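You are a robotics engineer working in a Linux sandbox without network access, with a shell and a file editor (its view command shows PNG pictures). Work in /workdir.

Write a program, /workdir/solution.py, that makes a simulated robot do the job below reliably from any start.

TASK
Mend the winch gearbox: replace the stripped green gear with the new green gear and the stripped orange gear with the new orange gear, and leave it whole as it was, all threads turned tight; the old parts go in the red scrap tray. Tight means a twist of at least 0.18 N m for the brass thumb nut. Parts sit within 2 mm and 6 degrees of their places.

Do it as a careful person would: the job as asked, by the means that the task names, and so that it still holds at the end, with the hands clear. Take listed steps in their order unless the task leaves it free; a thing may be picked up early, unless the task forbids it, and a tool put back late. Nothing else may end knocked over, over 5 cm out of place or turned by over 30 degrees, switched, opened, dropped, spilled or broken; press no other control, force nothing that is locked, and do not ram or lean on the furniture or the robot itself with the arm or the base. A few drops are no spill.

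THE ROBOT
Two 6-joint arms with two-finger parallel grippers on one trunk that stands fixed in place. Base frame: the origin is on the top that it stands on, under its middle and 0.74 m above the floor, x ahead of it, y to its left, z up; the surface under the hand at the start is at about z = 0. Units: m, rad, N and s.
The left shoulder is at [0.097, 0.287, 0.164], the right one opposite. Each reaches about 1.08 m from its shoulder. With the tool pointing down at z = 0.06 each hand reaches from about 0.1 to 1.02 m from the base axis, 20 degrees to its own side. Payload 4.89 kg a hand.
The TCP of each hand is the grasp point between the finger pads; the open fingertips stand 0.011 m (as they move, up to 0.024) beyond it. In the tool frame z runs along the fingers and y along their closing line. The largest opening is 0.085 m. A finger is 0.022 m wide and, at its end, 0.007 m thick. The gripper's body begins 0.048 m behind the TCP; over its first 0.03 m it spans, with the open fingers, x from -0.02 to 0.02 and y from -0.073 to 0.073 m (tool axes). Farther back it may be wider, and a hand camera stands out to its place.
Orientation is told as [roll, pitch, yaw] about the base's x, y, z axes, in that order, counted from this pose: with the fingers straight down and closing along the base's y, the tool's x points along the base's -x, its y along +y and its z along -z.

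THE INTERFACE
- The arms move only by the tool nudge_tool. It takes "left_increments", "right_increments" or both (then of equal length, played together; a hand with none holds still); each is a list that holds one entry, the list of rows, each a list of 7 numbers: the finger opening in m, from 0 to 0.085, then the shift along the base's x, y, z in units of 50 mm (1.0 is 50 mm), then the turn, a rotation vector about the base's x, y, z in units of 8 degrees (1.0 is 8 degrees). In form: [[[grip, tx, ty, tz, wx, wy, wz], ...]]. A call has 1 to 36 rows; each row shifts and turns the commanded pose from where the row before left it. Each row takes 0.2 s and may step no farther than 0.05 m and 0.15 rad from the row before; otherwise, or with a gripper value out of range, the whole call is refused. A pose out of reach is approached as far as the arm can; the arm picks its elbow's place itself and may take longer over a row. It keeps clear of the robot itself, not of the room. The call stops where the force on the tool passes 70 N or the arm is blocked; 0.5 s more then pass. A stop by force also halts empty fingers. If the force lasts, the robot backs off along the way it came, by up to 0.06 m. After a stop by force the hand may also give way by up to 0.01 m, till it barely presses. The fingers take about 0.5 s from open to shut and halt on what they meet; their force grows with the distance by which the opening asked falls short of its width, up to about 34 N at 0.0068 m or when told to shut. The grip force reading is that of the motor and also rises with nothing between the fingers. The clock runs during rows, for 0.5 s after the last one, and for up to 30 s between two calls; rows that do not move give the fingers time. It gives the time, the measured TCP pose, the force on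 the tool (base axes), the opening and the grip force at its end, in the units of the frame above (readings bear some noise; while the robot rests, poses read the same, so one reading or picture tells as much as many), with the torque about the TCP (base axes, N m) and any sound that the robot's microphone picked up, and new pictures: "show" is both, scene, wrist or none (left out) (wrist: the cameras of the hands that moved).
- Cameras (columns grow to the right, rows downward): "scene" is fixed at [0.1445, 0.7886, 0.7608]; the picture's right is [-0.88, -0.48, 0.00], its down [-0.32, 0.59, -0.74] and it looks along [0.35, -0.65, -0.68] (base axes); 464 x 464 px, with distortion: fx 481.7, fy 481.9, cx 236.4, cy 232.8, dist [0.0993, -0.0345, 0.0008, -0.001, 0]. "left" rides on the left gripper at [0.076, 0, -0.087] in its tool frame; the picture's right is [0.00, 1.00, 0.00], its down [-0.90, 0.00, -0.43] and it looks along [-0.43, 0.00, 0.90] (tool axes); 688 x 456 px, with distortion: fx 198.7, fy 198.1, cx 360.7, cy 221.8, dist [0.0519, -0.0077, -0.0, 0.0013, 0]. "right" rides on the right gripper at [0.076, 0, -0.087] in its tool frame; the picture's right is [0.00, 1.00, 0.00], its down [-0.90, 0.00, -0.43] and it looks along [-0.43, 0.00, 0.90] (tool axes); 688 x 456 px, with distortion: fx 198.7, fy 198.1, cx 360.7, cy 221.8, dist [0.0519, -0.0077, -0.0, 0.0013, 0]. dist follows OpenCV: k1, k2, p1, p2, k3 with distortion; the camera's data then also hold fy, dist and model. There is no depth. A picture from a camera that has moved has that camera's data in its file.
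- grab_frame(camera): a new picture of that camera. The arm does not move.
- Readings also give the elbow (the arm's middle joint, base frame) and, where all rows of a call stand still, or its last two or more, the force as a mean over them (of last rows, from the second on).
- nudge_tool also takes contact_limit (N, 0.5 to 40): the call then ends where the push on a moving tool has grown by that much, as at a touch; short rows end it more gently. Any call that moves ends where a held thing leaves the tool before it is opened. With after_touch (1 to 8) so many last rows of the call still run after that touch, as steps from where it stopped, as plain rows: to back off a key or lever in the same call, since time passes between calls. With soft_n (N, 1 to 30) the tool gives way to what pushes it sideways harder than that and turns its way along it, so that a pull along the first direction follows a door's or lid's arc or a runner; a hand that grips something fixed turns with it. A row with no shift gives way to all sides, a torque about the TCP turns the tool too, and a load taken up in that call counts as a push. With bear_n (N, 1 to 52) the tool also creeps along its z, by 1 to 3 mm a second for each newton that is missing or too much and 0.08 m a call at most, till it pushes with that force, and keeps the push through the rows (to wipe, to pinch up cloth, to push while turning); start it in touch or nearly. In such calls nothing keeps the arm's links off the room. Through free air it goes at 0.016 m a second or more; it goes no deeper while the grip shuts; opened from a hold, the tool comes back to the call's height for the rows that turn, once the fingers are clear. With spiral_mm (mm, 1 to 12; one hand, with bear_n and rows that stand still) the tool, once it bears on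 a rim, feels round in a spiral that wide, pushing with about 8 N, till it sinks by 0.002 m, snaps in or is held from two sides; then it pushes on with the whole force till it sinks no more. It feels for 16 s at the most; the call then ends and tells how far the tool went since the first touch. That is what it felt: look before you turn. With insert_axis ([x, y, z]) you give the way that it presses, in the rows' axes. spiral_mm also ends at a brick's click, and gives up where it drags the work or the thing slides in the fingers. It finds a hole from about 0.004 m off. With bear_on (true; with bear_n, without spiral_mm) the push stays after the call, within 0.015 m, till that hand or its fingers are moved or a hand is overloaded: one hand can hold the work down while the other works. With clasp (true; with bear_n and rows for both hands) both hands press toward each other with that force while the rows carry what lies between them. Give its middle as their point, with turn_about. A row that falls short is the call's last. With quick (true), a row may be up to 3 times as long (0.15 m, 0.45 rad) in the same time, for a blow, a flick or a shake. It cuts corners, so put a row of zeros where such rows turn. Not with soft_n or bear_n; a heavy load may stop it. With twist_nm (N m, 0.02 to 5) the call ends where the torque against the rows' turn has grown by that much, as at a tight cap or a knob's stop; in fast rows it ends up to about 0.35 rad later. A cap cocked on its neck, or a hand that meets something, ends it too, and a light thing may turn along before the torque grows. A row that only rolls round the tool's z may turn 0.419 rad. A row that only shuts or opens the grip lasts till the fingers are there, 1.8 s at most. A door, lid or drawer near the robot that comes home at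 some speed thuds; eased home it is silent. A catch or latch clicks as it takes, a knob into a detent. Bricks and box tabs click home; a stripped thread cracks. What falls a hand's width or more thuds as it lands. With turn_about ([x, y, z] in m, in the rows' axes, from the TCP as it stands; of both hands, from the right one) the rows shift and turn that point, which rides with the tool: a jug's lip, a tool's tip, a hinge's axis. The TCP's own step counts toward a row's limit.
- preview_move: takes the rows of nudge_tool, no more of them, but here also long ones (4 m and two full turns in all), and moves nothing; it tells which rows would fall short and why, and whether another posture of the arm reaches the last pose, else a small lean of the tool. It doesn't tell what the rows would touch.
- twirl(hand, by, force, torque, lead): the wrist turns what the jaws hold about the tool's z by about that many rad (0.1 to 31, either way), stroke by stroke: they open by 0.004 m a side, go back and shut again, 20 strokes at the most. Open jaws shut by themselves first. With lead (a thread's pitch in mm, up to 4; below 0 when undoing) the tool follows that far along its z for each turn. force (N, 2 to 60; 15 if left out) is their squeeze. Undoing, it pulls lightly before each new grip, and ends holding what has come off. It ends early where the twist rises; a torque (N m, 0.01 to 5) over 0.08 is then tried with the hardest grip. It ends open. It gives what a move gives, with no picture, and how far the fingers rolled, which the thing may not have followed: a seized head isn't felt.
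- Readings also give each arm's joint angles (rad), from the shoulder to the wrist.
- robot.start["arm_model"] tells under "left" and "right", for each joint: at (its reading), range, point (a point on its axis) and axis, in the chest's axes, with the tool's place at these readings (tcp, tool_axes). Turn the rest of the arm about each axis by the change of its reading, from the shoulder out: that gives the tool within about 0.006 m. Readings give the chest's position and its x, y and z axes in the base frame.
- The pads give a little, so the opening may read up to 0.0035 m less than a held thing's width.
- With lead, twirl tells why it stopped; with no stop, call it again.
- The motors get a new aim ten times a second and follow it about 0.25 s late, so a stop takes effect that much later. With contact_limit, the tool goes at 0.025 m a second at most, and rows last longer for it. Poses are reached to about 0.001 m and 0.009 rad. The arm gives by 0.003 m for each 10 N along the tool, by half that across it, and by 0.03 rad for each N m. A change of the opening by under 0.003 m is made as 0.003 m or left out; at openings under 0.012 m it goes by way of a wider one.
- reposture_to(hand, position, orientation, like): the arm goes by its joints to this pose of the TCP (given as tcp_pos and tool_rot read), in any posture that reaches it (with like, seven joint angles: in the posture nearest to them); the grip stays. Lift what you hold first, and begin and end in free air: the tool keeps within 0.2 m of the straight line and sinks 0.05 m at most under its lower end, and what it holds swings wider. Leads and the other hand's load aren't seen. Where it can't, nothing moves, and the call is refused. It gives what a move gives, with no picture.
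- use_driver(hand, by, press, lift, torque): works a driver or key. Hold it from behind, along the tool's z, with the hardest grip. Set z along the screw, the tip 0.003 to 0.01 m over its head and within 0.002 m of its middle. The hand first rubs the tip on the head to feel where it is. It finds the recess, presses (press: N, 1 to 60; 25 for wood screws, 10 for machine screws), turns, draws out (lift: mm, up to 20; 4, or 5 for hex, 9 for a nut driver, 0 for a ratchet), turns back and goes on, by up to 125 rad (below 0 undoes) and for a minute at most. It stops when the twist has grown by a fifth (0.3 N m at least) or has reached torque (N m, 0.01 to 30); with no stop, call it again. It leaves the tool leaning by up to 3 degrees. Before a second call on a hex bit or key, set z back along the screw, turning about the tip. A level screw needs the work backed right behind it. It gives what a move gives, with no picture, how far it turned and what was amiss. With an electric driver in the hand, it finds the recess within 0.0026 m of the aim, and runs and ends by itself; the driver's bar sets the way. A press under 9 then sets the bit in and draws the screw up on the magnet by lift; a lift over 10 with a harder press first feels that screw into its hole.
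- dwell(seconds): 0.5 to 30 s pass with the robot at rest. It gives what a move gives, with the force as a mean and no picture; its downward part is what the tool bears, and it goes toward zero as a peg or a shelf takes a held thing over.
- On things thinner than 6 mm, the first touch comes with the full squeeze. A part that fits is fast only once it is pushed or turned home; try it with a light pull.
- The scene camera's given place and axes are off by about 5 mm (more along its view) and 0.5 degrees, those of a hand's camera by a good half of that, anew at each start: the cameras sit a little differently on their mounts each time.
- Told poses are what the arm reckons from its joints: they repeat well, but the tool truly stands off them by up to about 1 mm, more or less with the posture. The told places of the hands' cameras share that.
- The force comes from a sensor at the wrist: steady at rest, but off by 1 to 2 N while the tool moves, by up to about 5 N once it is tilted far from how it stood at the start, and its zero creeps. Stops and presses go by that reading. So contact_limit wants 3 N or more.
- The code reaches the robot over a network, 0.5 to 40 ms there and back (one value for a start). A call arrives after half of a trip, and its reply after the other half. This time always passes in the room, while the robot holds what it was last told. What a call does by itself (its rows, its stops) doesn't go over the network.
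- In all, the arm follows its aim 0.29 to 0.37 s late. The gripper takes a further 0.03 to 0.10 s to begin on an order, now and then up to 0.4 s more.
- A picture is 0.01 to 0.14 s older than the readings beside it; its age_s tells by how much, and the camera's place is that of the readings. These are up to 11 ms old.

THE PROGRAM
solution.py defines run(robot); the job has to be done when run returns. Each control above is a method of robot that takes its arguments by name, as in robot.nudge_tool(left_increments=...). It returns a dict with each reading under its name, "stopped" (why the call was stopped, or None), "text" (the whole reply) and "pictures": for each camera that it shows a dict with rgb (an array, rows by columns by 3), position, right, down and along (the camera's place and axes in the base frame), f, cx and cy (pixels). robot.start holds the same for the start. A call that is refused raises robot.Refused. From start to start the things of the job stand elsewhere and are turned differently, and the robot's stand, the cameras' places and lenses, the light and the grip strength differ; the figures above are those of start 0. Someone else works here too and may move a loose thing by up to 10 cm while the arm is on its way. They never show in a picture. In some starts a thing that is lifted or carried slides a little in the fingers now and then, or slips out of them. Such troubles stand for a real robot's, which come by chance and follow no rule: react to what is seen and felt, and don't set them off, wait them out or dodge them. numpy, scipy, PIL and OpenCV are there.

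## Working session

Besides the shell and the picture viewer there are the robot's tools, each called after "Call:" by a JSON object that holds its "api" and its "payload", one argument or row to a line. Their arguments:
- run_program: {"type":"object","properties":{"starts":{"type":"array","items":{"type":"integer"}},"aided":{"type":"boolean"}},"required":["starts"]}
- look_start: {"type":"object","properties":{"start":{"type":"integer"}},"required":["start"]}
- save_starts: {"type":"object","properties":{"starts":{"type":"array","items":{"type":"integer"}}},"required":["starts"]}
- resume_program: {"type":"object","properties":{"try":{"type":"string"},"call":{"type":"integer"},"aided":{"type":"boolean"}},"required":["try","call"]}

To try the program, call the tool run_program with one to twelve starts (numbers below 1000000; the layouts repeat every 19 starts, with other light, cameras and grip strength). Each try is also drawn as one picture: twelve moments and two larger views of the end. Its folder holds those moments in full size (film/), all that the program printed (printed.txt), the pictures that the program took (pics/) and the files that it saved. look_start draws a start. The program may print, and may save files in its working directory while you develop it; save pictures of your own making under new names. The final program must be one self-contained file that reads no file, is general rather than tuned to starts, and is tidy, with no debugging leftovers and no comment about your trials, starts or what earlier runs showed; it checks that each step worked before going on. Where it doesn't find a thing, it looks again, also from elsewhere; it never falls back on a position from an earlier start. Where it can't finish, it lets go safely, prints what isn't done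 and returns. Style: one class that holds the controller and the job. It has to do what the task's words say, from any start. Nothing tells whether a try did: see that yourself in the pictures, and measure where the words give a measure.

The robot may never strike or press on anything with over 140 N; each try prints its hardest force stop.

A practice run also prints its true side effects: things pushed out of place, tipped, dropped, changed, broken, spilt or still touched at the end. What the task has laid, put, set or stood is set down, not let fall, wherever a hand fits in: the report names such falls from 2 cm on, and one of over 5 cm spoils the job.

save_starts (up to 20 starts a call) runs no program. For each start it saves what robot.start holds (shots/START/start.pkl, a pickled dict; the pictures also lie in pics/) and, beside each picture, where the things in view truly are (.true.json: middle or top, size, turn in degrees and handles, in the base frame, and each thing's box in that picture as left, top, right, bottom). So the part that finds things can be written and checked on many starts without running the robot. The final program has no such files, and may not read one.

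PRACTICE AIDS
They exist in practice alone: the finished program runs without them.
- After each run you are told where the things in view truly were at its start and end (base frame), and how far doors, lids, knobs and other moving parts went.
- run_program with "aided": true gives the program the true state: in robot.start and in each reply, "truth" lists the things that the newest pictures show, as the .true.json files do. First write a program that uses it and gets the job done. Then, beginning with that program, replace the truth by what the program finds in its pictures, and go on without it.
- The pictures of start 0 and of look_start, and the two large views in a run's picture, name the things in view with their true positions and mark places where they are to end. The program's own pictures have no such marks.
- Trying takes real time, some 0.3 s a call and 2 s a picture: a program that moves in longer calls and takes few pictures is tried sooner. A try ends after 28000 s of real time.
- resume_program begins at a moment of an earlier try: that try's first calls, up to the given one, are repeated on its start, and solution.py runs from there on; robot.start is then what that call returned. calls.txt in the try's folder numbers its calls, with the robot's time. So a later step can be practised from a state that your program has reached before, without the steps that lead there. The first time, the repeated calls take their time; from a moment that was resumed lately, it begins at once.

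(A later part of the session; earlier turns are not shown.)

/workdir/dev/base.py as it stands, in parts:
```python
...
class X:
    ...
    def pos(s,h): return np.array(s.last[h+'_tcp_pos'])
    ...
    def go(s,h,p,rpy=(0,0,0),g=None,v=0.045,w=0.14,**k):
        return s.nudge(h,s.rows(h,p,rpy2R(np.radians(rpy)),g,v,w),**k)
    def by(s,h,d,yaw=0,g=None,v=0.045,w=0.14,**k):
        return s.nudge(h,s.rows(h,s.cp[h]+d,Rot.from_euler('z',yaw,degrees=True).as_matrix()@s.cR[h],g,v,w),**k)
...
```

```bash
cd /workdir; d=$(ls -d runs/* | tail -1); cat $d/printed.txt | cut -c1-190 | awk '/T brass/{printf "%s", substr($0,22); n++; if(n%2==0)print ""; next}{print}' | head -150
```

```text
 t=383.2 r [0.411, -0.0405, 0.14] [-0.002, 0.005, 1.572] F [-0.4, 0.0, -0.3] M [-0.01, -0.06, -0.02] op 0.0299 0.0 
 t=384.3 r [0.4106, -0.0404, 0.0601] [-0.002, 0.007, 1.573] F [-0.8, -0.7, -0.6] M [0.09, -0.11, -0.01] op 0.0299 0.0 
 t=385.5 r [0.4108, -0.0401, 0.0314] [-0.003, 0.007, 1.573] F [-0.1, -0.7, 0.1] M [0.11, -0.02, -0.02] op 0.0299 0.1 
 t=386.6 r [0.4108, -0.0401, 0.0314] [-0.002, 0.005, 1.573] F [0.1, -0.8, 0.4] M [0.14, -0.01, -0.02] op 0.0121 34.2 
     T bearing bar [0.411, -0.088, 0.01] -90.0 0 [0.0, 0.02]
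 t=388.1 r [0.4104, -0.0402, 0.1399] [0.002, 0.007, 1.573] F [0.0, -0.2, -0.9] M [0.07, 0.0, -0.02] op 0.0121 33.7 
     T bearing bar [0.411, -0.088, 0.118] -90.0 0 [0.108, 0.128]
 t=390.2 r [0.33, 0.1329, 0.1395] [0.002, 0.007, 1.573] F [-0.2, -0.5, -0.7] M [0.13, -0.05, -0.02] op 0.0121 33.4 
 t=391.2 r [0.3307, 0.1333, 0.1212] [0.002, 0.007, 1.573] F [-0.1, -0.3, -1.3] M [0.07, -0.03, -0.01] op 0.0121 33.4 
     T bearing bar [0.331, 0.085, 0.1] -90.0 0 [0.09, 0.11]
 t=392.9 r [0.3302, 0.1333, 0.1153] [0.002, 0.007, 1.574] F [-2.0, -0.8, 0.5] M [0.1, -0.16, 0.02] op 0.0121 33.4 STOP:stopped in row 5 (right hand): the force on the tool changed by as much
     T bearing bar [0.331, 0.085, 0.094] -90.0 0 [0.084, 0.104]
 t=396.1 r [0.3302, 0.1325, 0.0974] [0.002, 0.007, 1.573] F [-0.8, -0.6, 0.8] M [0.1, -0.07, -0.01] op 0.0121 33.4 STOP:stopped in row 12 (right hand): the force on the tool changed by as mu
     T bearing bar [0.331, 0.085, 0.076] -90.0 0 [0.066, 0.086]
 t=397.2 r [0.3302, 0.1326, 0.0973] [0.002, 0.007, 1.573] F [-0.5, 0.1, -0.9] M [-0.01, -0.07, -0.02] op 0.0299 0.0 
 t=398.0 r [0.3301, 0.1325, 0.1404] [0.0, 0.005, 1.573] F [-1.0, 0.0, -1.1] M [0.0, -0.15, -0.04] op 0.0299 0.1 
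     T bearing bar [0.331, 0.085, 0.076] -90.0 0 [0.066, 0.086]
 t=399.5 r [0.2014, 0.0496, 0.1398] [-0.002, 0.003, 1.573] F [0.0, -0.2, -0.1] M [0.05, 0.02, -0.02] op 0.0399 0.0 
 t=400.8 r [0.2008, 0.0498, 0.0499] [0.002, 0.005, 1.573] F [-0.5, -0.3, 0.5] M [0.05, -0.09, 0.0] op 0.0399 0.0 
 t=402.0 r [0.2008, 0.0496, 0.0268] [0.002, 0.005, 1.573] F [-0.8, -0.5, 0.7] M [0.08, -0.13, -0.01] op 0.0399 0.1 
 t=403.1 r [0.2008, 0.0495, 0.0268] [0.002, 0.005, 1.573] F [-0.9, -0.7, 0.7] M [0.08, -0.14, -0.01] op 0.026 33.2 
t [0.201, 0.05, 0.008] -38.0 2 [0.0, 0.016]t [0.2, -0.021, 0.008] -1.0 0 [0.0, 0.015]
 t=404.6 r [0.2009, 0.0497, 0.1403] [0.002, 0.007, 1.572] F [-0.6, -0.7, -1.4] M [0.1, -0.09, -0.03] op 0.026 33.8 
 t=406.4 r [0.3301, 0.1744, 0.14] [0.003, 0.0, 2.307] F [0.0, -1.0, -0.5] M [0.14, -0.03, -0.02] op 0.026 33.3 
 t=407.7 r [0.33, 0.1743, 0.1157] [0.003, 0.0, 2.305] F [0.0, -0.2, -0.3] M [0.03, -0.01, -0.01] op 0.026 33.6 
t [0.33, 0.174, 0.097] 4.0 2 [0.089, 0.105]t [0.2, -0.021, 0.008] -1.0 0 [0.0, 0.015]
 t=409.4 r [0.3298, 0.174, 0.1092] [0.003, 0.0, 2.305] F [-0.3, 0.4, -0.6] M [-0.06, -0.03, -0.02] op 0.026 33.7 STOP:stopped in row 6 (right hand): the force on the tool changed by as much 
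t [0.33, 0.174, 0.09] 4.0 2 [0.082, 0.099]t [0.2, -0.021, 0.008] -1.0 0 [0.0, 0.015]
 t=410.6 r [0.33, 0.174, 0.1074] [0.003, 0.0, 2.305] F [-1.3, -0.3, -0.5] M [-0.02, -0.12, -0.02] op 0.026 34.2 STOP:stopped in row 3 (right hand): the force on the tool changed by as much a
 t=413.0 r [0.3295, 0.1738, 0.1025] [0.004, 0.009, 0.836] F [-4.6, -4.0, 4.8] M [0.02, -0.06, 0.0] op 0.0257 33.8 
t [0.33, 0.174, 0.084] -79.0 0 [0.077, 0.092]t [0.2, -0.021, 0.008] -1.0 0 [0.0, 0.015]
 t=414.5 r [0.3295, 0.1737, 0.1025] [0.003, 0.009, 0.833] F [-0.6, -0.3, 0.3] M [0.05, -0.08, -0.02] op 0.0313 0.1 
 t=417.4 r [0.3301, 0.1745, 0.1054] [0.002, -0.003, 2.308] F [-0.5, -0.7, -0.4] M [0.11, -0.08, -0.03] op 0.0313 0.0 
 t=424.7 r [0.3301, 0.1743, 0.1043] [-0.002, -0.007, 2.309] F [0.1, -0.3, 0.0] M [0.05, 0.01, -0.03] op 0.0308 0.0 
t [0.33, 0.174, 0.084] 114.0 0 [0.076, 0.091]t [0.2, -0.021, 0.008] -1.0 0 [0.0, 0.015]
 t=425.6 r [0.3299, 0.1743, 0.1064] [0.0, 0.002, 2.3] F [0.2, -1.4, 0.0] M [0.21, 0.02, -0.02] op 0.0308 0.0 
 t=432.0 r [0.3301, 0.1743, 0.1059] [0.0, 0.004, 2.305] F [-0.9, -0.4, 0.1] M [0.07, -0.13, -0.02] op 0.0313 0.1 
t [0.33, 0.174, 0.083] -50.0 0 [0.076, 0.091]t [0.2, -0.021, 0.008] -1.0 0 [0.0, 0.015]
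 t=432.9 r [0.3291, 0.1738, 0.107] [0.0, 0.004, 2.303] F [-0.1, -0.3, 0.0] M [0.05, -0.02, -0.02] op 0.0313 0.1 
 t=439.4 r [0.3294, 0.174, 0.1062] [0.0, -0.005, 2.297] F [-0.4, -0.8, -0.7] M [0.12, -0.06, -0.02] op 0.0308 0.0 
t [0.33, 0.174, 0.083] 144.0 0 [0.075, 0.09]t [0.2, -0.021, 0.008] -1.0 0 [0.0, 0.015]
 t=440.2 r [0.3293, 0.174, 0.1061] [0.002, 0.003, 2.306] F [-0.8, -0.3, -1.0] M [0.05, -0.11, -0.01] op 0.0308 0.0 
 t=447.1 r [0.3295, 0.1739, 0.1055] [0.004, 0.002, 2.309] F [-0.5, -1.1, -0.4] M [0.16, -0.07, 0.0] op 0.0313 0.0 
 t=448.0 r [0.3304, 0.1745, 0.1053] [-0.005, 0.004, 2.3] F [-0.7, -0.6, -1.0] M [0.1, -0.1, -0.01] op 0.0313 0.0 
 t=455.2 r [0.3305, 0.1744, 0.1044] [-0.005, 0.0, 2.3] F [-0.4, -0.9, 0.0] M [0.15, -0.05, -0.02] op 0.0308 0.0 
 t=456.1 r [0.329, 0.1751, 0.1044] [0.003, -0.003, 2.308] F [0.0, -0.3, -0.6] M [0.06, 0.0, -0.01] op 0.0308 0.1 
 t=463.0 r [0.3296, 0.1747, 0.1041] [0.002, 0.002, 2.304] F [0.1, -0.1, -0.5] M [0.03, 0.02, 0.0] op 0.0313 0.1 
 t=463.8 r [0.3296, 0.1747, 0.1041] [0.002, 0.002, 2.304] F [-0.6, 0.0, -0.6] M [0.0, -0.08, -0.01] op 0.0313 0.0 
 t=470.9 r [0.3294, 0.1743, 0.1039] [0.001, 0.0, 2.309] F [0.0, -1.1, -0.3] M [0.18, 0.01, -0.01] op 0.0308 0.1 
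 t=471.8 r [0.3294, 0.1742, 0.1037] [-0.005, 0.002, 2.3] F [0.0, -0.9, -0.1] M [0.15, 0.0, -0.01] op 0.0308 0.0 
 t=478.8 r [0.3294, 0.1741, 0.103] [-0.002, -0.004, 2.306] F [-0.3, -0.5, 0.4] M [0.08, -0.05, -0.02] op 0.0313 0.0 
 t=479.7 r [0.3294, 0.1742, 0.1029] [0.0, 0.005, 2.297] F [-0.8, -0.8, 0.1] M [0.13, -0.12, -0.02] op 0.0313 0.1 
 t=487.0 r [0.3299, 0.1744, 0.1033] [0.0, 0.005, 2.304] F [-0.8, -0.3, -0.5] M [0.05, -0.1, -0.02] op 0.0316 0.2 
 t=487.8 r [0.3298, 0.1745, 0.1033] [0.0, 0.005, 2.3] F [-0.9, -0.5, -0.5] M [0.08, -0.11, -0.02] op 0.0316 0.1 
 t=494.9 r [0.3294, 0.1741, 0.1024] [0.002, -0.005, 2.3] F [-0.5, 0.4, 0.2] M [-0.04, -0.06, -0.02] op 0.0313 0.1 
 t=495.8 r [0.3293, 0.1741, 0.1024] [-0.003, 0.005, 2.3] F [0.1, 0.0, -0.3] M [0.03, 0.03, -0.02] op 0.0313 0.1 
 t=502.4 r [0.3302, 0.1744, 0.1016] [0.0, 0.001, 2.302] F [-0.5, -0.2, -0.1] M [0.06, -0.07, -0.02] op 0.0316 0.1 
 t=503.3 r [0.3295, 0.1742, 0.1024] [0.0, 0.001, 2.3] F [0.2, -0.2, -0.4] M [0.05, 0.03, -0.02] op 0.0316 0.0 
 t=510.3 r [0.3295, 0.1741, 0.1014] [0.0, 0.0, 2.304] F [-0.4, 0.0, -0.4] M [0.04, -0.06, -0.01] op 0.0313 0.0 
 t=511.2 r [0.3294, 0.1741, 0.1014] [0.0, 0.0, 2.3] F [-0.4, 0.0, -0.4] M [0.03, -0.05, -0.01] op 0.0313 0.1 
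 t=515.9 r [0.3295, 0.1741, 0.1011] [0.002, 0.0, 1.595] F [-1.2, -0.2, -0.4] M [0.11, -0.08, -0.12] op 0.0252 20.8 STOP:stopped in row 16 (right hand): the torque grew by the amount asked; t
t [0.33, 0.174, 0.078] -29.0 0 [0.071, 0.086]t [0.2, -0.021, 0.008] -1.0 0 [0.0, 0.015]
 t=516.9 r [0.3295, 0.1742, 0.1011] [0.002, 0.0, 1.616] F [-0.9, -0.2, -0.2] M [0.06, -0.13, -0.02] op 0.0316 0.1 
 t=518.6 r [0.3295, 0.1742, 0.0972] [0.003, 0.0, 2.309] F [-0.4, -0.5, 0.3] M [0.1, -0.05, -0.02] op 0.0316 0.0 
 t=519.7 r [0.3295, 0.1742, 0.0974] [0.003, 0.0, 2.309] F [-0.4, -0.4, 0.1] M [0.1, -0.05, -0.03] op 0.026 33.8 
 t=520.5 r [0.3295, 0.1742, 0.0974] [0.003, 0.0, 2.295] F [-0.7, -0.3, 0.0] M [0.04, -0.07, 0.09] op 0.026 33.7 
 t=521.4 r [0.3295, 0.1742, 0.0974] [0.003, 0.0, 2.279] F [-0.3, 0.4, 0.2] M [-0.04, -0.08, 0.08] op 0.026 33.9 
 t=522.3 r [0.3295, 0.1742, 0.0973] [0.002, 0.002, 2.257] F [-1.2, 0.1, 0.4] M [0.06, -0.18, 0.12] op 0.026 34.2 
 t=523.1 r [0.3295, 0.1742, 0.0973] [0.0, 0.0, 2.243] F [-0.8, 0.4, 0.7] M [0.07, -0.16, 0.13] op 0.026 34.0 
 t=524.0 r [0.3294, 0.1742, 0.0973] [-0.001, 0.002, 2.227] F [0.1, -0.4, 1.2] M [0.03, -0.02, 0.16] op 0.026 33.7 
 t=524.9 r [0.3294, 0.1742, 0.0973] [0.0, 0.002, 2.209] F [0.0, -0.5, 0.5] M [0.15, -0.01, 0.17] op 0.026 33.9 
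 t=525.7 r [0.3294, 0.1742, 0.0973] [0.0, 0.002, 2.192] F [-0.2, -0.5, 0.5] M [0.12, -0.04, 0.16] op 0.026 33.8 
 t=526.6 r [0.3294, 0.1743, 0.0973] [-0.002, 0.002, 2.175] F [-0.4, -1.1, 0.9] M [0.17, -0.04, 0.15] op 0.0257 33.9 
 t=527.4 r [0.3294, 0.1743, 0.0973] [-0.002, 0.002, 2.157] F [0.1, -0.6, 0.4] M [0.19, 0.01, 0.11] op 0.0257 33.6 
 t=528.3 r [0.3294, 0.1743, 0.0973] [-0.002, 0.002, 2.14] F [0.4, -1.4, 0.3] M [0.24, 0.02, 0.15] op 0.0257 33.8 
 t=529.2 r [0.3293, 0.1744, 0.0973] [-0.002, 0.002, 2.12] F [-0.5, -0.8, 0.8] M [0.18, -0.07, 0.11] op 0.0257 33.1 
 t=530.0 r [0.3293, 0.1744, 0.0973] [-0.002, 0.002, 2.102] F [0.0, -0.6, 0.1] M [0.16, -0.06, 0.1] op 0.0257 33.9 
 t=530.9 r [0.3293, 0.1744, 0.0973] [-0.002, 0.001, 2.087] F [-0.2, -1.4, 0.8] M [0.19, -0.01, 0.1] op 0.0257 33.7 
 t=531.8 r [0.3293, 0.1744, 0.0973] [-0.002, 0.002, 2.065] F [-0.4, -1.0, 0.2] M [0.14, -0.05, 0.05] op 0.0257 33.6 
 t=532.6 r [0.3293, 0.1744, 0.0973] [-0.002, 0.002, 2.051] F [-0.1, -0.6, 1.0] M [0.03, 0.01, 0.08] op 0.0257 33.6 
 t=533.5 r [0.3293, 0.1745, 0.0973] [-0.002, 0.002, 2.031] F [-0.4, -0.3, 0.3] M [0.17, -0.05, 0.12] op 0.0252 33.9 
 t=534.4 r [0.3293, 0.1745, 0.0973] [-0.002, 0.002, 2.018] F [-0.8, -0.5, 0.5] M [0.15, -0.08, 0.12] op 0.0252 34.0 
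 t=535.2 r [0.3293, 0.1745, 0.0973] [-0.002, 0.002, 2.0] F [-0.5, -0.6, 1.5] M [0.09, -0.02, 0.15] op 0.0252 34.3 
 t=536.1 r [0.3293, 0.1745, 0.0973] [0.0, 0.002, 1.984] F [-0.8, -0.8, 1.2] M [0.13, -0.09, 0.17] op 0.0252 34.0 
 t=537.0 r [0.3293, 0.1746, 0.0973] [-0.002, 0.002, 1.962] F [-0.2, -0.2, 0.3] M [0.06, -0.05, 0.17] op 0.0252 33.9 
 t=537.8 r [0.3293, 0.1746, 0.0973] [-0.002, 0.003, 1.948] F [-1.1, -0.5, 0.0] M [0.12, -0.23, 0.19] op 0.0252 33.4 
 t=538.7 r [0.3294, 0.1745, 0.0973] [-0.002, 0.002, 1.928] F [-1.0, 3.0, 0.1] M [0.02, -0.01, 0.2] op 0.0252 33.6 
 t=539.5 r [0.3294, 0.1744, 0.0973] [-0.002, 0.0, 1.916] F [0.0, -1.2, 0.4] M [0.15, -0.05, 0.21] op 0.0252 33.8 
 t=540.4 r [0.3294, 0.1745, 0.0973] [0.0, 0.002, 1.897] F [0.2, -0.8, 0.6] M [0.22, -0.13, 0.28] op 0.0252 33.4 
 t=541.3 r [0.3294, 0.1745, 0.0973] [0.0, 0.002, 1.876] F [0.2, -1.0, 0.2] M [0.24, 0.03, 0.25] op 0.0252 33.7 
 t=542.1 r [0.3294, 0.1745, 0.0973] [0.0, 0.002, 1.866] F [-1.0, -2.2, 1.3] M [0.18, -0.21, 0.23] op 0.0252 34.0 
 t=543.0 r [0.3294, 0.1745, 0.0973] [0.0, 0.002, 1.845] F [0.2, -1.7, 2.3] M [0.1, 0.03, 0.29] op 0.0252 33.8 
 t=543.9 r [0.3294, 0.1746, 0.0973] [0.0, 0.002, 1.826] F [-0.7, -1.0, 0.2] M [0.24, 0.01, 0.24] op 0.0252 33.3 
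 t=544.7 r [0.3294, 0.1746, 0.0973] [0.0, 0.0, 1.812] F [-1.2, -1.4, 0.6] M [0.13, -0.25, 0.3] op 0.0252 33.9 
 t=545.6 r [0.3294, 0.1746, 0.0973] [0.0, 0.001, 1.792] F [-0.9, -0.8, 1.1] M [0.14, 0.03, 0.29] op 0.0252 34.4 
t [0.33, 0.174, 0.078] -45.0 0 [0.071, 0.086]t [0.2, -0.021, 0.008] -1.0 0 [0.0, 0.015]
 t=546.7 r [0.3294, 0.1746, 0.0972] [0.0, 0.0, 1.782] F [-0.4, -1.0, 0.2] M [0.17, -0.06, -0.01] op 0.0313 0.1 
 t=547.7 r [0.3291, 0.1743, 0.1403] [0.0, 0.0, 1.576] F [-0.5, -1.0, -0.4] M [0.17, -0.06, -0.03] op 0.0313 0.1 
 t=549.6 r [0.2, -0.0208, 0.1403] [-0.002, -0.004, 1.576] F [-0.7, -0.3, -0.4] M [0.08, -0.09, -0.03] op 0.0405 0.1 
 t=550.9 r [0.1996, -0.0207, 0.05] [0.0, 0.002, 1.576] F [-0.4, -0.1, 0.4] M [0.05, -0.05, -0.01] op 0.0405 0.0 
 t=552.1 r [0.1998, -0.0205, 0.0269] [0.0, 0.0, 1.576] F [0.4, 0.0, 0.3] M [0.03, 0.05, 0.0] op 0.0405 0.0 
 t=553.2 r [0.1997, -0.0205, 0.0269] [0.0, 0.0, 1.576] F [0.0, -0.3, 0.4] M [0.07, 0.04, 0.0] op 0.0252 33.5 
t [0.2, -0.021, 0.008] 0.0 2 [0.0, 0.016] t=554.7 r [0.1995, -0.0209, 0.1405] [0.0, 0.0, 1.576] F [-0.5, 0.2, -0.3] M [0.01, -0.06, -0.04] op 0.0252 33.9 
 t=556.5 r [0.3298, -0.0052, 0.1402] [0.002, -0.003, 2.305] F [-1.2, -1.1, -0.6] M [0.17, -0.16, -0.01] op 0.0252 33.6 
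 t=557.8 r [0.3295, -0.0055, 0.1166] [0.0, -0.003, 2.304] F [-0.9, -1.7, 0.3] M [0.26, -0.13, -0.01] op 0.0252 33.6 
t [0.33, -0.006, 0.097] 41.0 2 [0.089, 0.105]
 t=560.3 r [0.3294, -0.0049, 0.104] [-0.002, -0.003, 2.304] F [-1.2, -0.6, 0.1] M [0.17, -0.19, -0.01] op 0.0252 34.0 STOP:stopped in row 10 (right hand): the force on the tool changed by as
t [0.33, -0.005, 0.084] 41.0 0 [0.077, 0.092] t=561.4 r [0.3294, -0.0049, 0.104] [-0.002, -0.003, 2.304] F [-1.1, -0.7, 0.1] M [0.15, -0.2, 0.0] op 0.0252 33.5 STOP:stopped in row 3 (right hand): the force on the tool changed by as muc
 t=563.9 r [0.3295, -0.0047, 0.1037] [-0.004, 0.002, 0.838] F [-0.8, -0.9, 3.8] M [0.09, -0.03, 0.02] op 0.0252 34.0 
t [0.33, -0.005, 0.084] -43.0 0 [0.077, 0.092]
 t=564.9 r [0.3295, -0.0049, 0.1028] [-0.004, 0.002, 0.838] F [-0.1, -1.0, 0.8] M [0.17, 0.0, -0.01] op 0.0313 0.0 
 t=567.8 r [0.3294, -0.0048, 0.1025] [0.0, 0.0, 2.307] F [0.3, -0.9, 0.5] M [0.16, 0.05, -0.01] op 0.0313 0.0 
 t=574.5 r [0.3296, -0.0046, 0.1016] [0.002, 0.0, 2.307] F [-0.7, -0.6, 0.3] M [0.11, -0.1, -0.02] op 0.0308 0.0 
t [0.33, -0.005, 0.084] 151.0 0 [0.076, 0.091] t=575.4 r [0.3304, -0.0056, 0.1036] [0.001, 0.0, 2.304] F [-1.1, -0.1, -1.1] M [0.04, -0.14, -0.03] op 0.0308 0.0 
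 t=582.0 r [0.3296, -0.0059, 0.1023] [0.002, 0.0, 2.309] F [-0.6, -0.7, 0.2] M [0.13, -0.06, -0.02] op 0.0316 0.0 
t [0.33, -0.005, 0.083] -13.0 0 [0.076, 0.091]
 t=582.9 r [0.33, -0.0046, 0.1034] [0.002, 0.0, 2.3] F [0.3, -0.4, 0.3] M [0.09, 0.05, -0.02] op 0.0316 0.1 
 t=590.0 r [0.3295, -0.0049, 0.1025] [-0.005, -0.004, 2.304] F [-0.9, -0.8, 0.0] M [0.14, -0.11, -0.01] op 0.0313 0.1 
t [0.33, -0.005, 0.083] 178.0 0 [0.075, 0.09] t=590.9 r [0.3295, -0.0048, 0.1025] [0.005, 0.003, 2.302] F [-0.1, -1.0, 0.1] M [0.17, -0.02, -0.02] op 0.0313 0.1 
 t=597.5 r [0.3296, -0.0048, 0.1018] [0.003, 0.005, 2.3] F [-1.0, -0.9, -0.2] M [0.15, -0.13, -0.02] op 0.0308 0.1 
 t=598.4 r [0.3296, -0.0048, 0.1017] [0.001, -0.004, 2.299] F [-1.1, -0.8, -0.4] M [0.14, -0.14, -0.03] op 0.0308 0.0 
 t=605.7 r [0.3296, -0.0048, 0.1013] [0.003, -0.005, 2.302] F [-0.6, -0.2, 0.3] M [0.05, -0.07, -0.02] op 0.0308 0.1 
 t=606.5 r [0.3299, -0.0058, 0.1015] [-0.003, 0.005, 2.302] F [-0.2, -0.1, 0.1] M [0.05, -0.01, -0.01] op 0.0308 0.1 
 t=613.4 r [0.3303, -0.0048, 0.1009] [0.0, 0.005, 2.307] F [-0.1, 0.0, 0.3] M [0.02, -0.01, -0.01] op 0.0308 0.0 
 t=614.2 r [0.3295, -0.0053, 0.1017] [-0.004, -0.004, 2.297] F [-0.5, 0.5, 0.5] M [-0.04, -0.05, -0.02] op 0.0308 0.1 
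 t=621.5 r [0.3298, -0.0048, 0.1003] [-0.003, 0.0, 2.302] F [-1.1, -1.1, 0.0] M [0.18, -0.14, -0.01] op 0.0308 0.1 
 t=622.4 r [0.3288, -0.0053, 0.1011] [-0.004, 0.0, 2.299] F [-0.7, -1.0, 0.0] M [0.18, -0.09, -0.01] op 0.0308 0.0 
 t=629.0 r [0.3294, -0.0052, 0.1] [0.004, -0.005, 2.304] F [0.0, -0.8, -0.1] M [0.16, 0.02, -0.02] op 0.0308 0.1 
 t=629.9 r [0.3293, -0.0052, 0.1] [-0.003, 0.005, 2.304] F [-0.3, -1.2, -0.6] M [0.19, -0.03, -0.02] op 0.0308 0.1 
 t=636.2 r [0.3295, -0.005, 0.0994] [0.0, 0.002, 2.308] F [-0.2, -0.5, 0.1] M [0.09, -0.01, -0.02] op 0.0308 0.0 
 t=637.0 r [0.3299, -0.006, 0.0994] [0.0, 0.002, 2.299] F [-0.9, 0.0, 0.4] M [0.02, -0.11, -0.02] op 0.0308 0.0 
 t=643.9 r [0.3295, -0.0054, 0.099] [-0.005, 0.0, 2.302] F [-1.2, -0.9, 0.4] M [0.17, -0.16, -0.02] op 0.0313 0.1 
 t=644.8 r [0.3295, -0.0054, 0.0988] [0.003, -0.002, 2.301] F [-0.8, -0.9, 0.4] M [0.15, -0.09, -0.03] op 0.0313 0.0 
 t=651.2 r [0.3302, -0.0048, 0.0985] [0.005, 0.0, 2.303] F [-0.5, -0.3, -0.2] M [0.07, -0.06, -0.03] op 0.0308 0.0 
 t=652.1 r [0.3295, -0.0052, 0.0984] [-0.004, 0.002, 2.3] F [-0.9, -0.4, 0.4] M [0.09, -0.11, -0.04] op 0.0308 0.0 
 t=660.0 r [0.3297, -0.0046, 0.0978] [0.0, 0.0, 2.301] F [-0.7, -1.2, -0.3] M [0.2, -0.08, -0.01] op 0.0313 0.1 
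 t=660.8 r [0.3302, -0.0056, 0.0988] [0.0, 0.0, 2.307] F [-1.1, -1.1, -0.4] M [0.19, -0.14, -0.03] op 0.0313 0.0 
 t=665.7 r [0.3296, -0.0051, 0.0983] [-0.003, 0.0, 2.185] F [-0.7, 0.2, -0.2] M [0.01, -0.1, -0.09] op 0.0252 20.3 STOP:stopped in row 14 (right hand): the torque grew by the amount asked; t
t [0.33, 0.174, 0.078] -45.0 0 [0.071, 0.086]
t [0.33, -0.005, 0.078] 36.0 0 [0.071, 0.086] t=666.8 r [0.3296, -0.0051, 0.0983] [-0.004, 0.0, 2.197] F [-1.4, 0.2, 0.3] M [0.0, -0.19, -0.02] op 0.0316 0.0 
 t=667.7 r [0.3297, -0.0052, 0.0971] [-0.003, 0.0, 2.308] F [-0.4, -0.8, 0.3] M [0.15, -0.04, -0.03] op 0.0316 0.1 
 t=680.3 r [0.3296, -0.0047, 0.097] [-0.003, 0.004, 1.855] F [-0.8, -1.2, -0.2] M [0.2, -0.09, -0.02] op 0.0384 0.0 STOP:the twist at the wrist rose to the torque asked for
     >> fingers rolled : 0.14
     >> strokes : 2
t [0.33, -0.005, 0.078] 16.0 0 [0.071, 0.086]
 t=681.6 r [0.3294, -0.0046, 0.1404] [0.002, -0.002, 1.572] F [-0.6, -0.6, -0.6] M [0.11, -0.08, -0.05] op 0.0411 0.1 
```

```bash
cd /workdir; cat dev/base.py > solution.py; cat >> solution.py <<'EOF'
def run(robot):
    x=X(robot)
    for h in ('left','right'): x.by(h,[0,0,0.42-x.pos(h)[2]])
    for h,o,sg in (('right','left',1),('left','right',-1)):
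        x.go(o,[0.47,sg*0.62,0.42],(0,0,sg*40))
        x.go(o,[0.19,sg*0.88,0.42],(0,0,sg*90))
        x.go(h,[0.47,-sg*0.62,0.42],(0,0,0))
        x.go(h,[0.30,-sg*0.1,0.42],(0,0,0))
        x.go(h,[0.28,0.0,0.2],(0,0,0))
        for yaw in (0,90,-90):
            print(h,yaw)
            for X_ in np.arange(0.30,0.07,-0.03):
                line=''
                for Y_ in np.arange(0.42,-0.46,-0.04):
                    d=(np.array([X_,Y_,0.2])-x.cp[h])/0.05
                    r=robot.preview_move(**{h+'_increments':[[[0.04,0,0,0,0,0,yaw/8],[0.04,*d.tolist(),0,0,0],[0.04,0,0,(0.035-0.2)/0.05,0,0,0]]]})
                    t=r['text']
                    line+= ('.' if 'fall short' not in t or 'no row' in t else ('b' if "robot's body" in t else 'o' if 'other' in t else 'x'))
                    if X_>0.29 and abs(Y_-0.02)<0.01: print(r['text'],list(r.keys()))
                print('%.2f'%X_,line)
        x.go(h,[0.30,-sg*0.1,0.42],(0,0,0))
EOF
```

```text
(no output)
```

Call:
{"api": "run_program", "payload": {
  "starts": [0],
  "aided": true
}}

```text
start 0: the program ran to its end; ended at 50 s after 1070 calls; force stops 0; side effects: none; picture: runs/010_start0/film.png
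truly, at the start (base frame, m): bearing bar middle [0.33, 0.084, 0.076], turned -90.0 degrees; green gear middle [0.217, 0.138, 0.017], turned -49.0 degrees; orange gear middle [0.426, 0.102, 0.013], turned 177.0 degrees; blue gear middle [0.33, 0.035, 0.057], turned -90.0 degrees; brass thumb nut middle [0.33, 0.174, 0.078], turned -90.0 degrees; brass thumb nut middle [0.33, -0.005, 0.078], turned -90.0 degrees; stripped green gear middle [0.332, 0.108, 0.048], turned -90.0 degrees; stripped orange gear middle [0.332, 0.072, 0.053], turned -90.0 degrees; red scrap tray inside top [0.31, -0.2, 0.004], turned -90.0 degrees; gearbox leaflet middle [0.611, 0.098, 0.133], turned -94.0 degrees
truly, at the end (base frame, m): bearing bar middle [0.33, 0.084, 0.076], turned -90.0 degrees; green gear middle [0.217, 0.138, 0.017], turned -49.0 degrees; orange gear middle [0.426, 0.102, 0.013], turned 177.0 degrees; blue gear middle [0.33, 0.035, 0.057], turned -90.0 degrees; brass thumb nut middle [0.33, 0.174, 0.078], turned -90.0 degrees; brass thumb nut middle [0.33, -0.005, 0.078], turned -90.0 degrees; stripped green gear middle [0.332, 0.108, 0.048], turned -90.0 degrees; stripped orange gear middle [0.332, 0.072, 0.053], turned -90.0 degrees; red scrap tray inside top [0.31, -0.2, 0.004], turned -90.0 degrees
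....bbbbbb
0.15 oooo............bbbbbb
0.12 oooob...........bbbbbb
0.09 oooob.....bb....bbbbbb
right 90
every row is in reach ['stopped', 'text', 'every row is in reach', 'truth', 'pictures']
0.30 ooo..................b
0.27 oooo...............bbb
0.24 oooo.............bbbbb
0.21 oooo.............bbbbb
0.18 oooo............bbbbbb
0.15 oooo............bbbbbb
0.12 oooo............bbbbbb
0.09 oooo......bb....bbbbbb
right -90
every row is in reach ['stopped', 'text', 'every row is in reach', 'truth', 'pictures']
0.30 ooo..................b
0.27 ooooo..............bbb
0.24 ooooo............bbbbb
0.21 ooooo............bbbbb
0.18 ooooo...........bbbbbb
0.15 ooooo...........bbbbbb
0.12 ooooo...........bbbbbb
0.09 ooooo.....bb....bbbbbb
 t=25.1 r [0.2987, -0.1008, 0.42] [0.004, 0.0, 0.002] F [-0.2, -0.5, -0.7] M [0.06, -0.03, -0.02] op 0.0852 0.0 
 t=28.4 r [0.4693, -0.6204, 0.4198] [0.004, -0.002, -0.701] F [-0.5, 0.0, -0.3] M [-0.02, -0.07, -0.01] op 0.0852 0.0 
 t=31.8 r [0.1901, -0.8802, 0.4197] [-0.002, -0.002, -1.572] F [-0.3, 0.2, 0.4] M [-0.02, -0.04, -0.01] op 0.0852 0.0 
 t=35.7 l [0.4696, 0.6196, 0.4201] [-0.002, 0.004, 0.0] F [-0.4, -0.2, 0.1] M [0.02, -0.05, -0.01] op 0.0852 0.1 
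 t=39.0 l [0.2989, 0.0992, 0.42] [0.003, 0.003, 0.0] F [-0.4, -0.3, -0.5] M [0.05, -0.05, 0.02] op 0.0852 0.1 
 t=40.9 l [0.2795, -0.0002, 0.1997] [0.002, 0.005, 0.0] F [-0.1, -0.3, 1.1] M [0.07, -0.03, 0.03] op 0.0852 0.0 
left 0
every row is in reach ['stopped', 'text', 'every row is in reach', 'truth', 'pictures']
0.30 b..................ooo
0.27 bbb...............oooo
0.24 bbbb..............oooo
0.21 bbbbb............ooooo
0.18 bbbbbb...........ooooo
0.15 bbbbbb............oooo
0.12 bbbbbb...........boooo
0.09 bbbbbb....bb.....boooo
left 90
every row is in reach ['stopped', 'text', 'every row is in reach', 'truth', 'pictures']
0.30 b..................ooo
0.27 bbb..............ooooo
0.24 bbbb.............ooooo
0.21 bbbbb............ooooo
0.18 bbbbbb...........ooooo
0.15 bbbbbb...........ooooo
0.12 bbbbbb...........ooooo
0.09 bbbbbb....bb.....ooooo
left -90
every row is in reach ['stopped', 'text', 'every row is in reach', 'truth', 'pictures']
0.30 b..................ooo
0.27 bbb...............oooo
0.24 bbbb..............oooo
0.21 bbbbb.............oooo
0.18 bbbbbb............oooo
0.15 bbbbbb............oooo
0.12 bbbbbb............oooo
0.09 bbbbbb....bb......oooo
 t=50.1 l [0.2997, 0.0995, 0.4201] [-0.003, 0.004, 0.0] F [0.1, -0.2, -0.6] M [0.02, 0.01, -0.01] op 0.0852 0.1
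```

```bash
cd /workdir; d=$(ls -d runs/* | tail -1); cat $d/printed.txt | cut -c1-200 | head -30
```

```text
 t=0.9 l [0.61, 0.434, 0.4196] [0.0, -0.002, 0.0] F [0.0, -0.9, -0.4] M [0.12, 0.02, 0.01] op 0.0852 0.0 
 t=1.9 r [0.5547, -0.0768, 0.4197] [0.0, 0.0, 0.002] F [0.7, -0.6, 0.1] M [0.09, 0.1, -0.03] op 0.0852 0.0 
 t=4.0 l [0.4697, 0.6198, 0.4202] [-0.007, -0.004, 0.696] F [0.4, -0.6, 0.0] M [0.09, 0.05, 0.0] op 0.0852 0.1 
 t=7.3 l [0.1911, 0.8793, 0.4201] [-0.002, 0.0, 1.571] F [-0.6, -0.7, 0.7] M [0.12, -0.08, 0.0] op 0.0852 0.0 
 t=10.6 r [0.469, -0.6206, 0.4199] [0.005, 0.0, 0.002] F [0.3, -0.3, -0.2] M [0.04, 0.05, -0.02] op 0.0852 0.0 
 t=14.0 r [0.2987, -0.1, 0.42] [-0.002, 0.0, 0.002] F [0.0, -0.2, 0.5] M [0.03, -0.01, -0.01] op 0.0852 0.0 
 t=15.9 r [0.2789, -0.0001, 0.1994] [-0.003, 0.002, 0.002] F [0.4, -1.0, -0.1] M [0.16, 0.06, 0.0] op 0.0852 0.1 
right 0
every row is in reach ['stopped', 'text', 'every row is in reach', 'truth', 'pictures']
0.30 ooo..................b
0.27 oooo...............bbb
0.24 oooo.............bbbbb
0.21 ooooo............bbbbb
0.18 ooooo...........bbbbbb
0.15 oooo............bbbbbb
0.12 oooob...........bbbbbb
0.09 oooob.....bb....bbbbbb
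right 90
every row is in reach ['stopped', 'text', 'every row is in reach', 'truth', 'pictures']
0.30 ooo..................b
0.27 oooo...............bbb
0.24 oooo.............bbbbb
0.21 oooo.............bbbbb
0.18 oooo............bbbbbb
0.15 oooo............bbbbbb
0.12 oooo............bbbbbb
0.09 oooo......bb....bbbbbb
right -90
every row is in reach ['stopped', 'text', 'every row is in reach', 'truth', 'pictures']
0.30 ooo..................b
```

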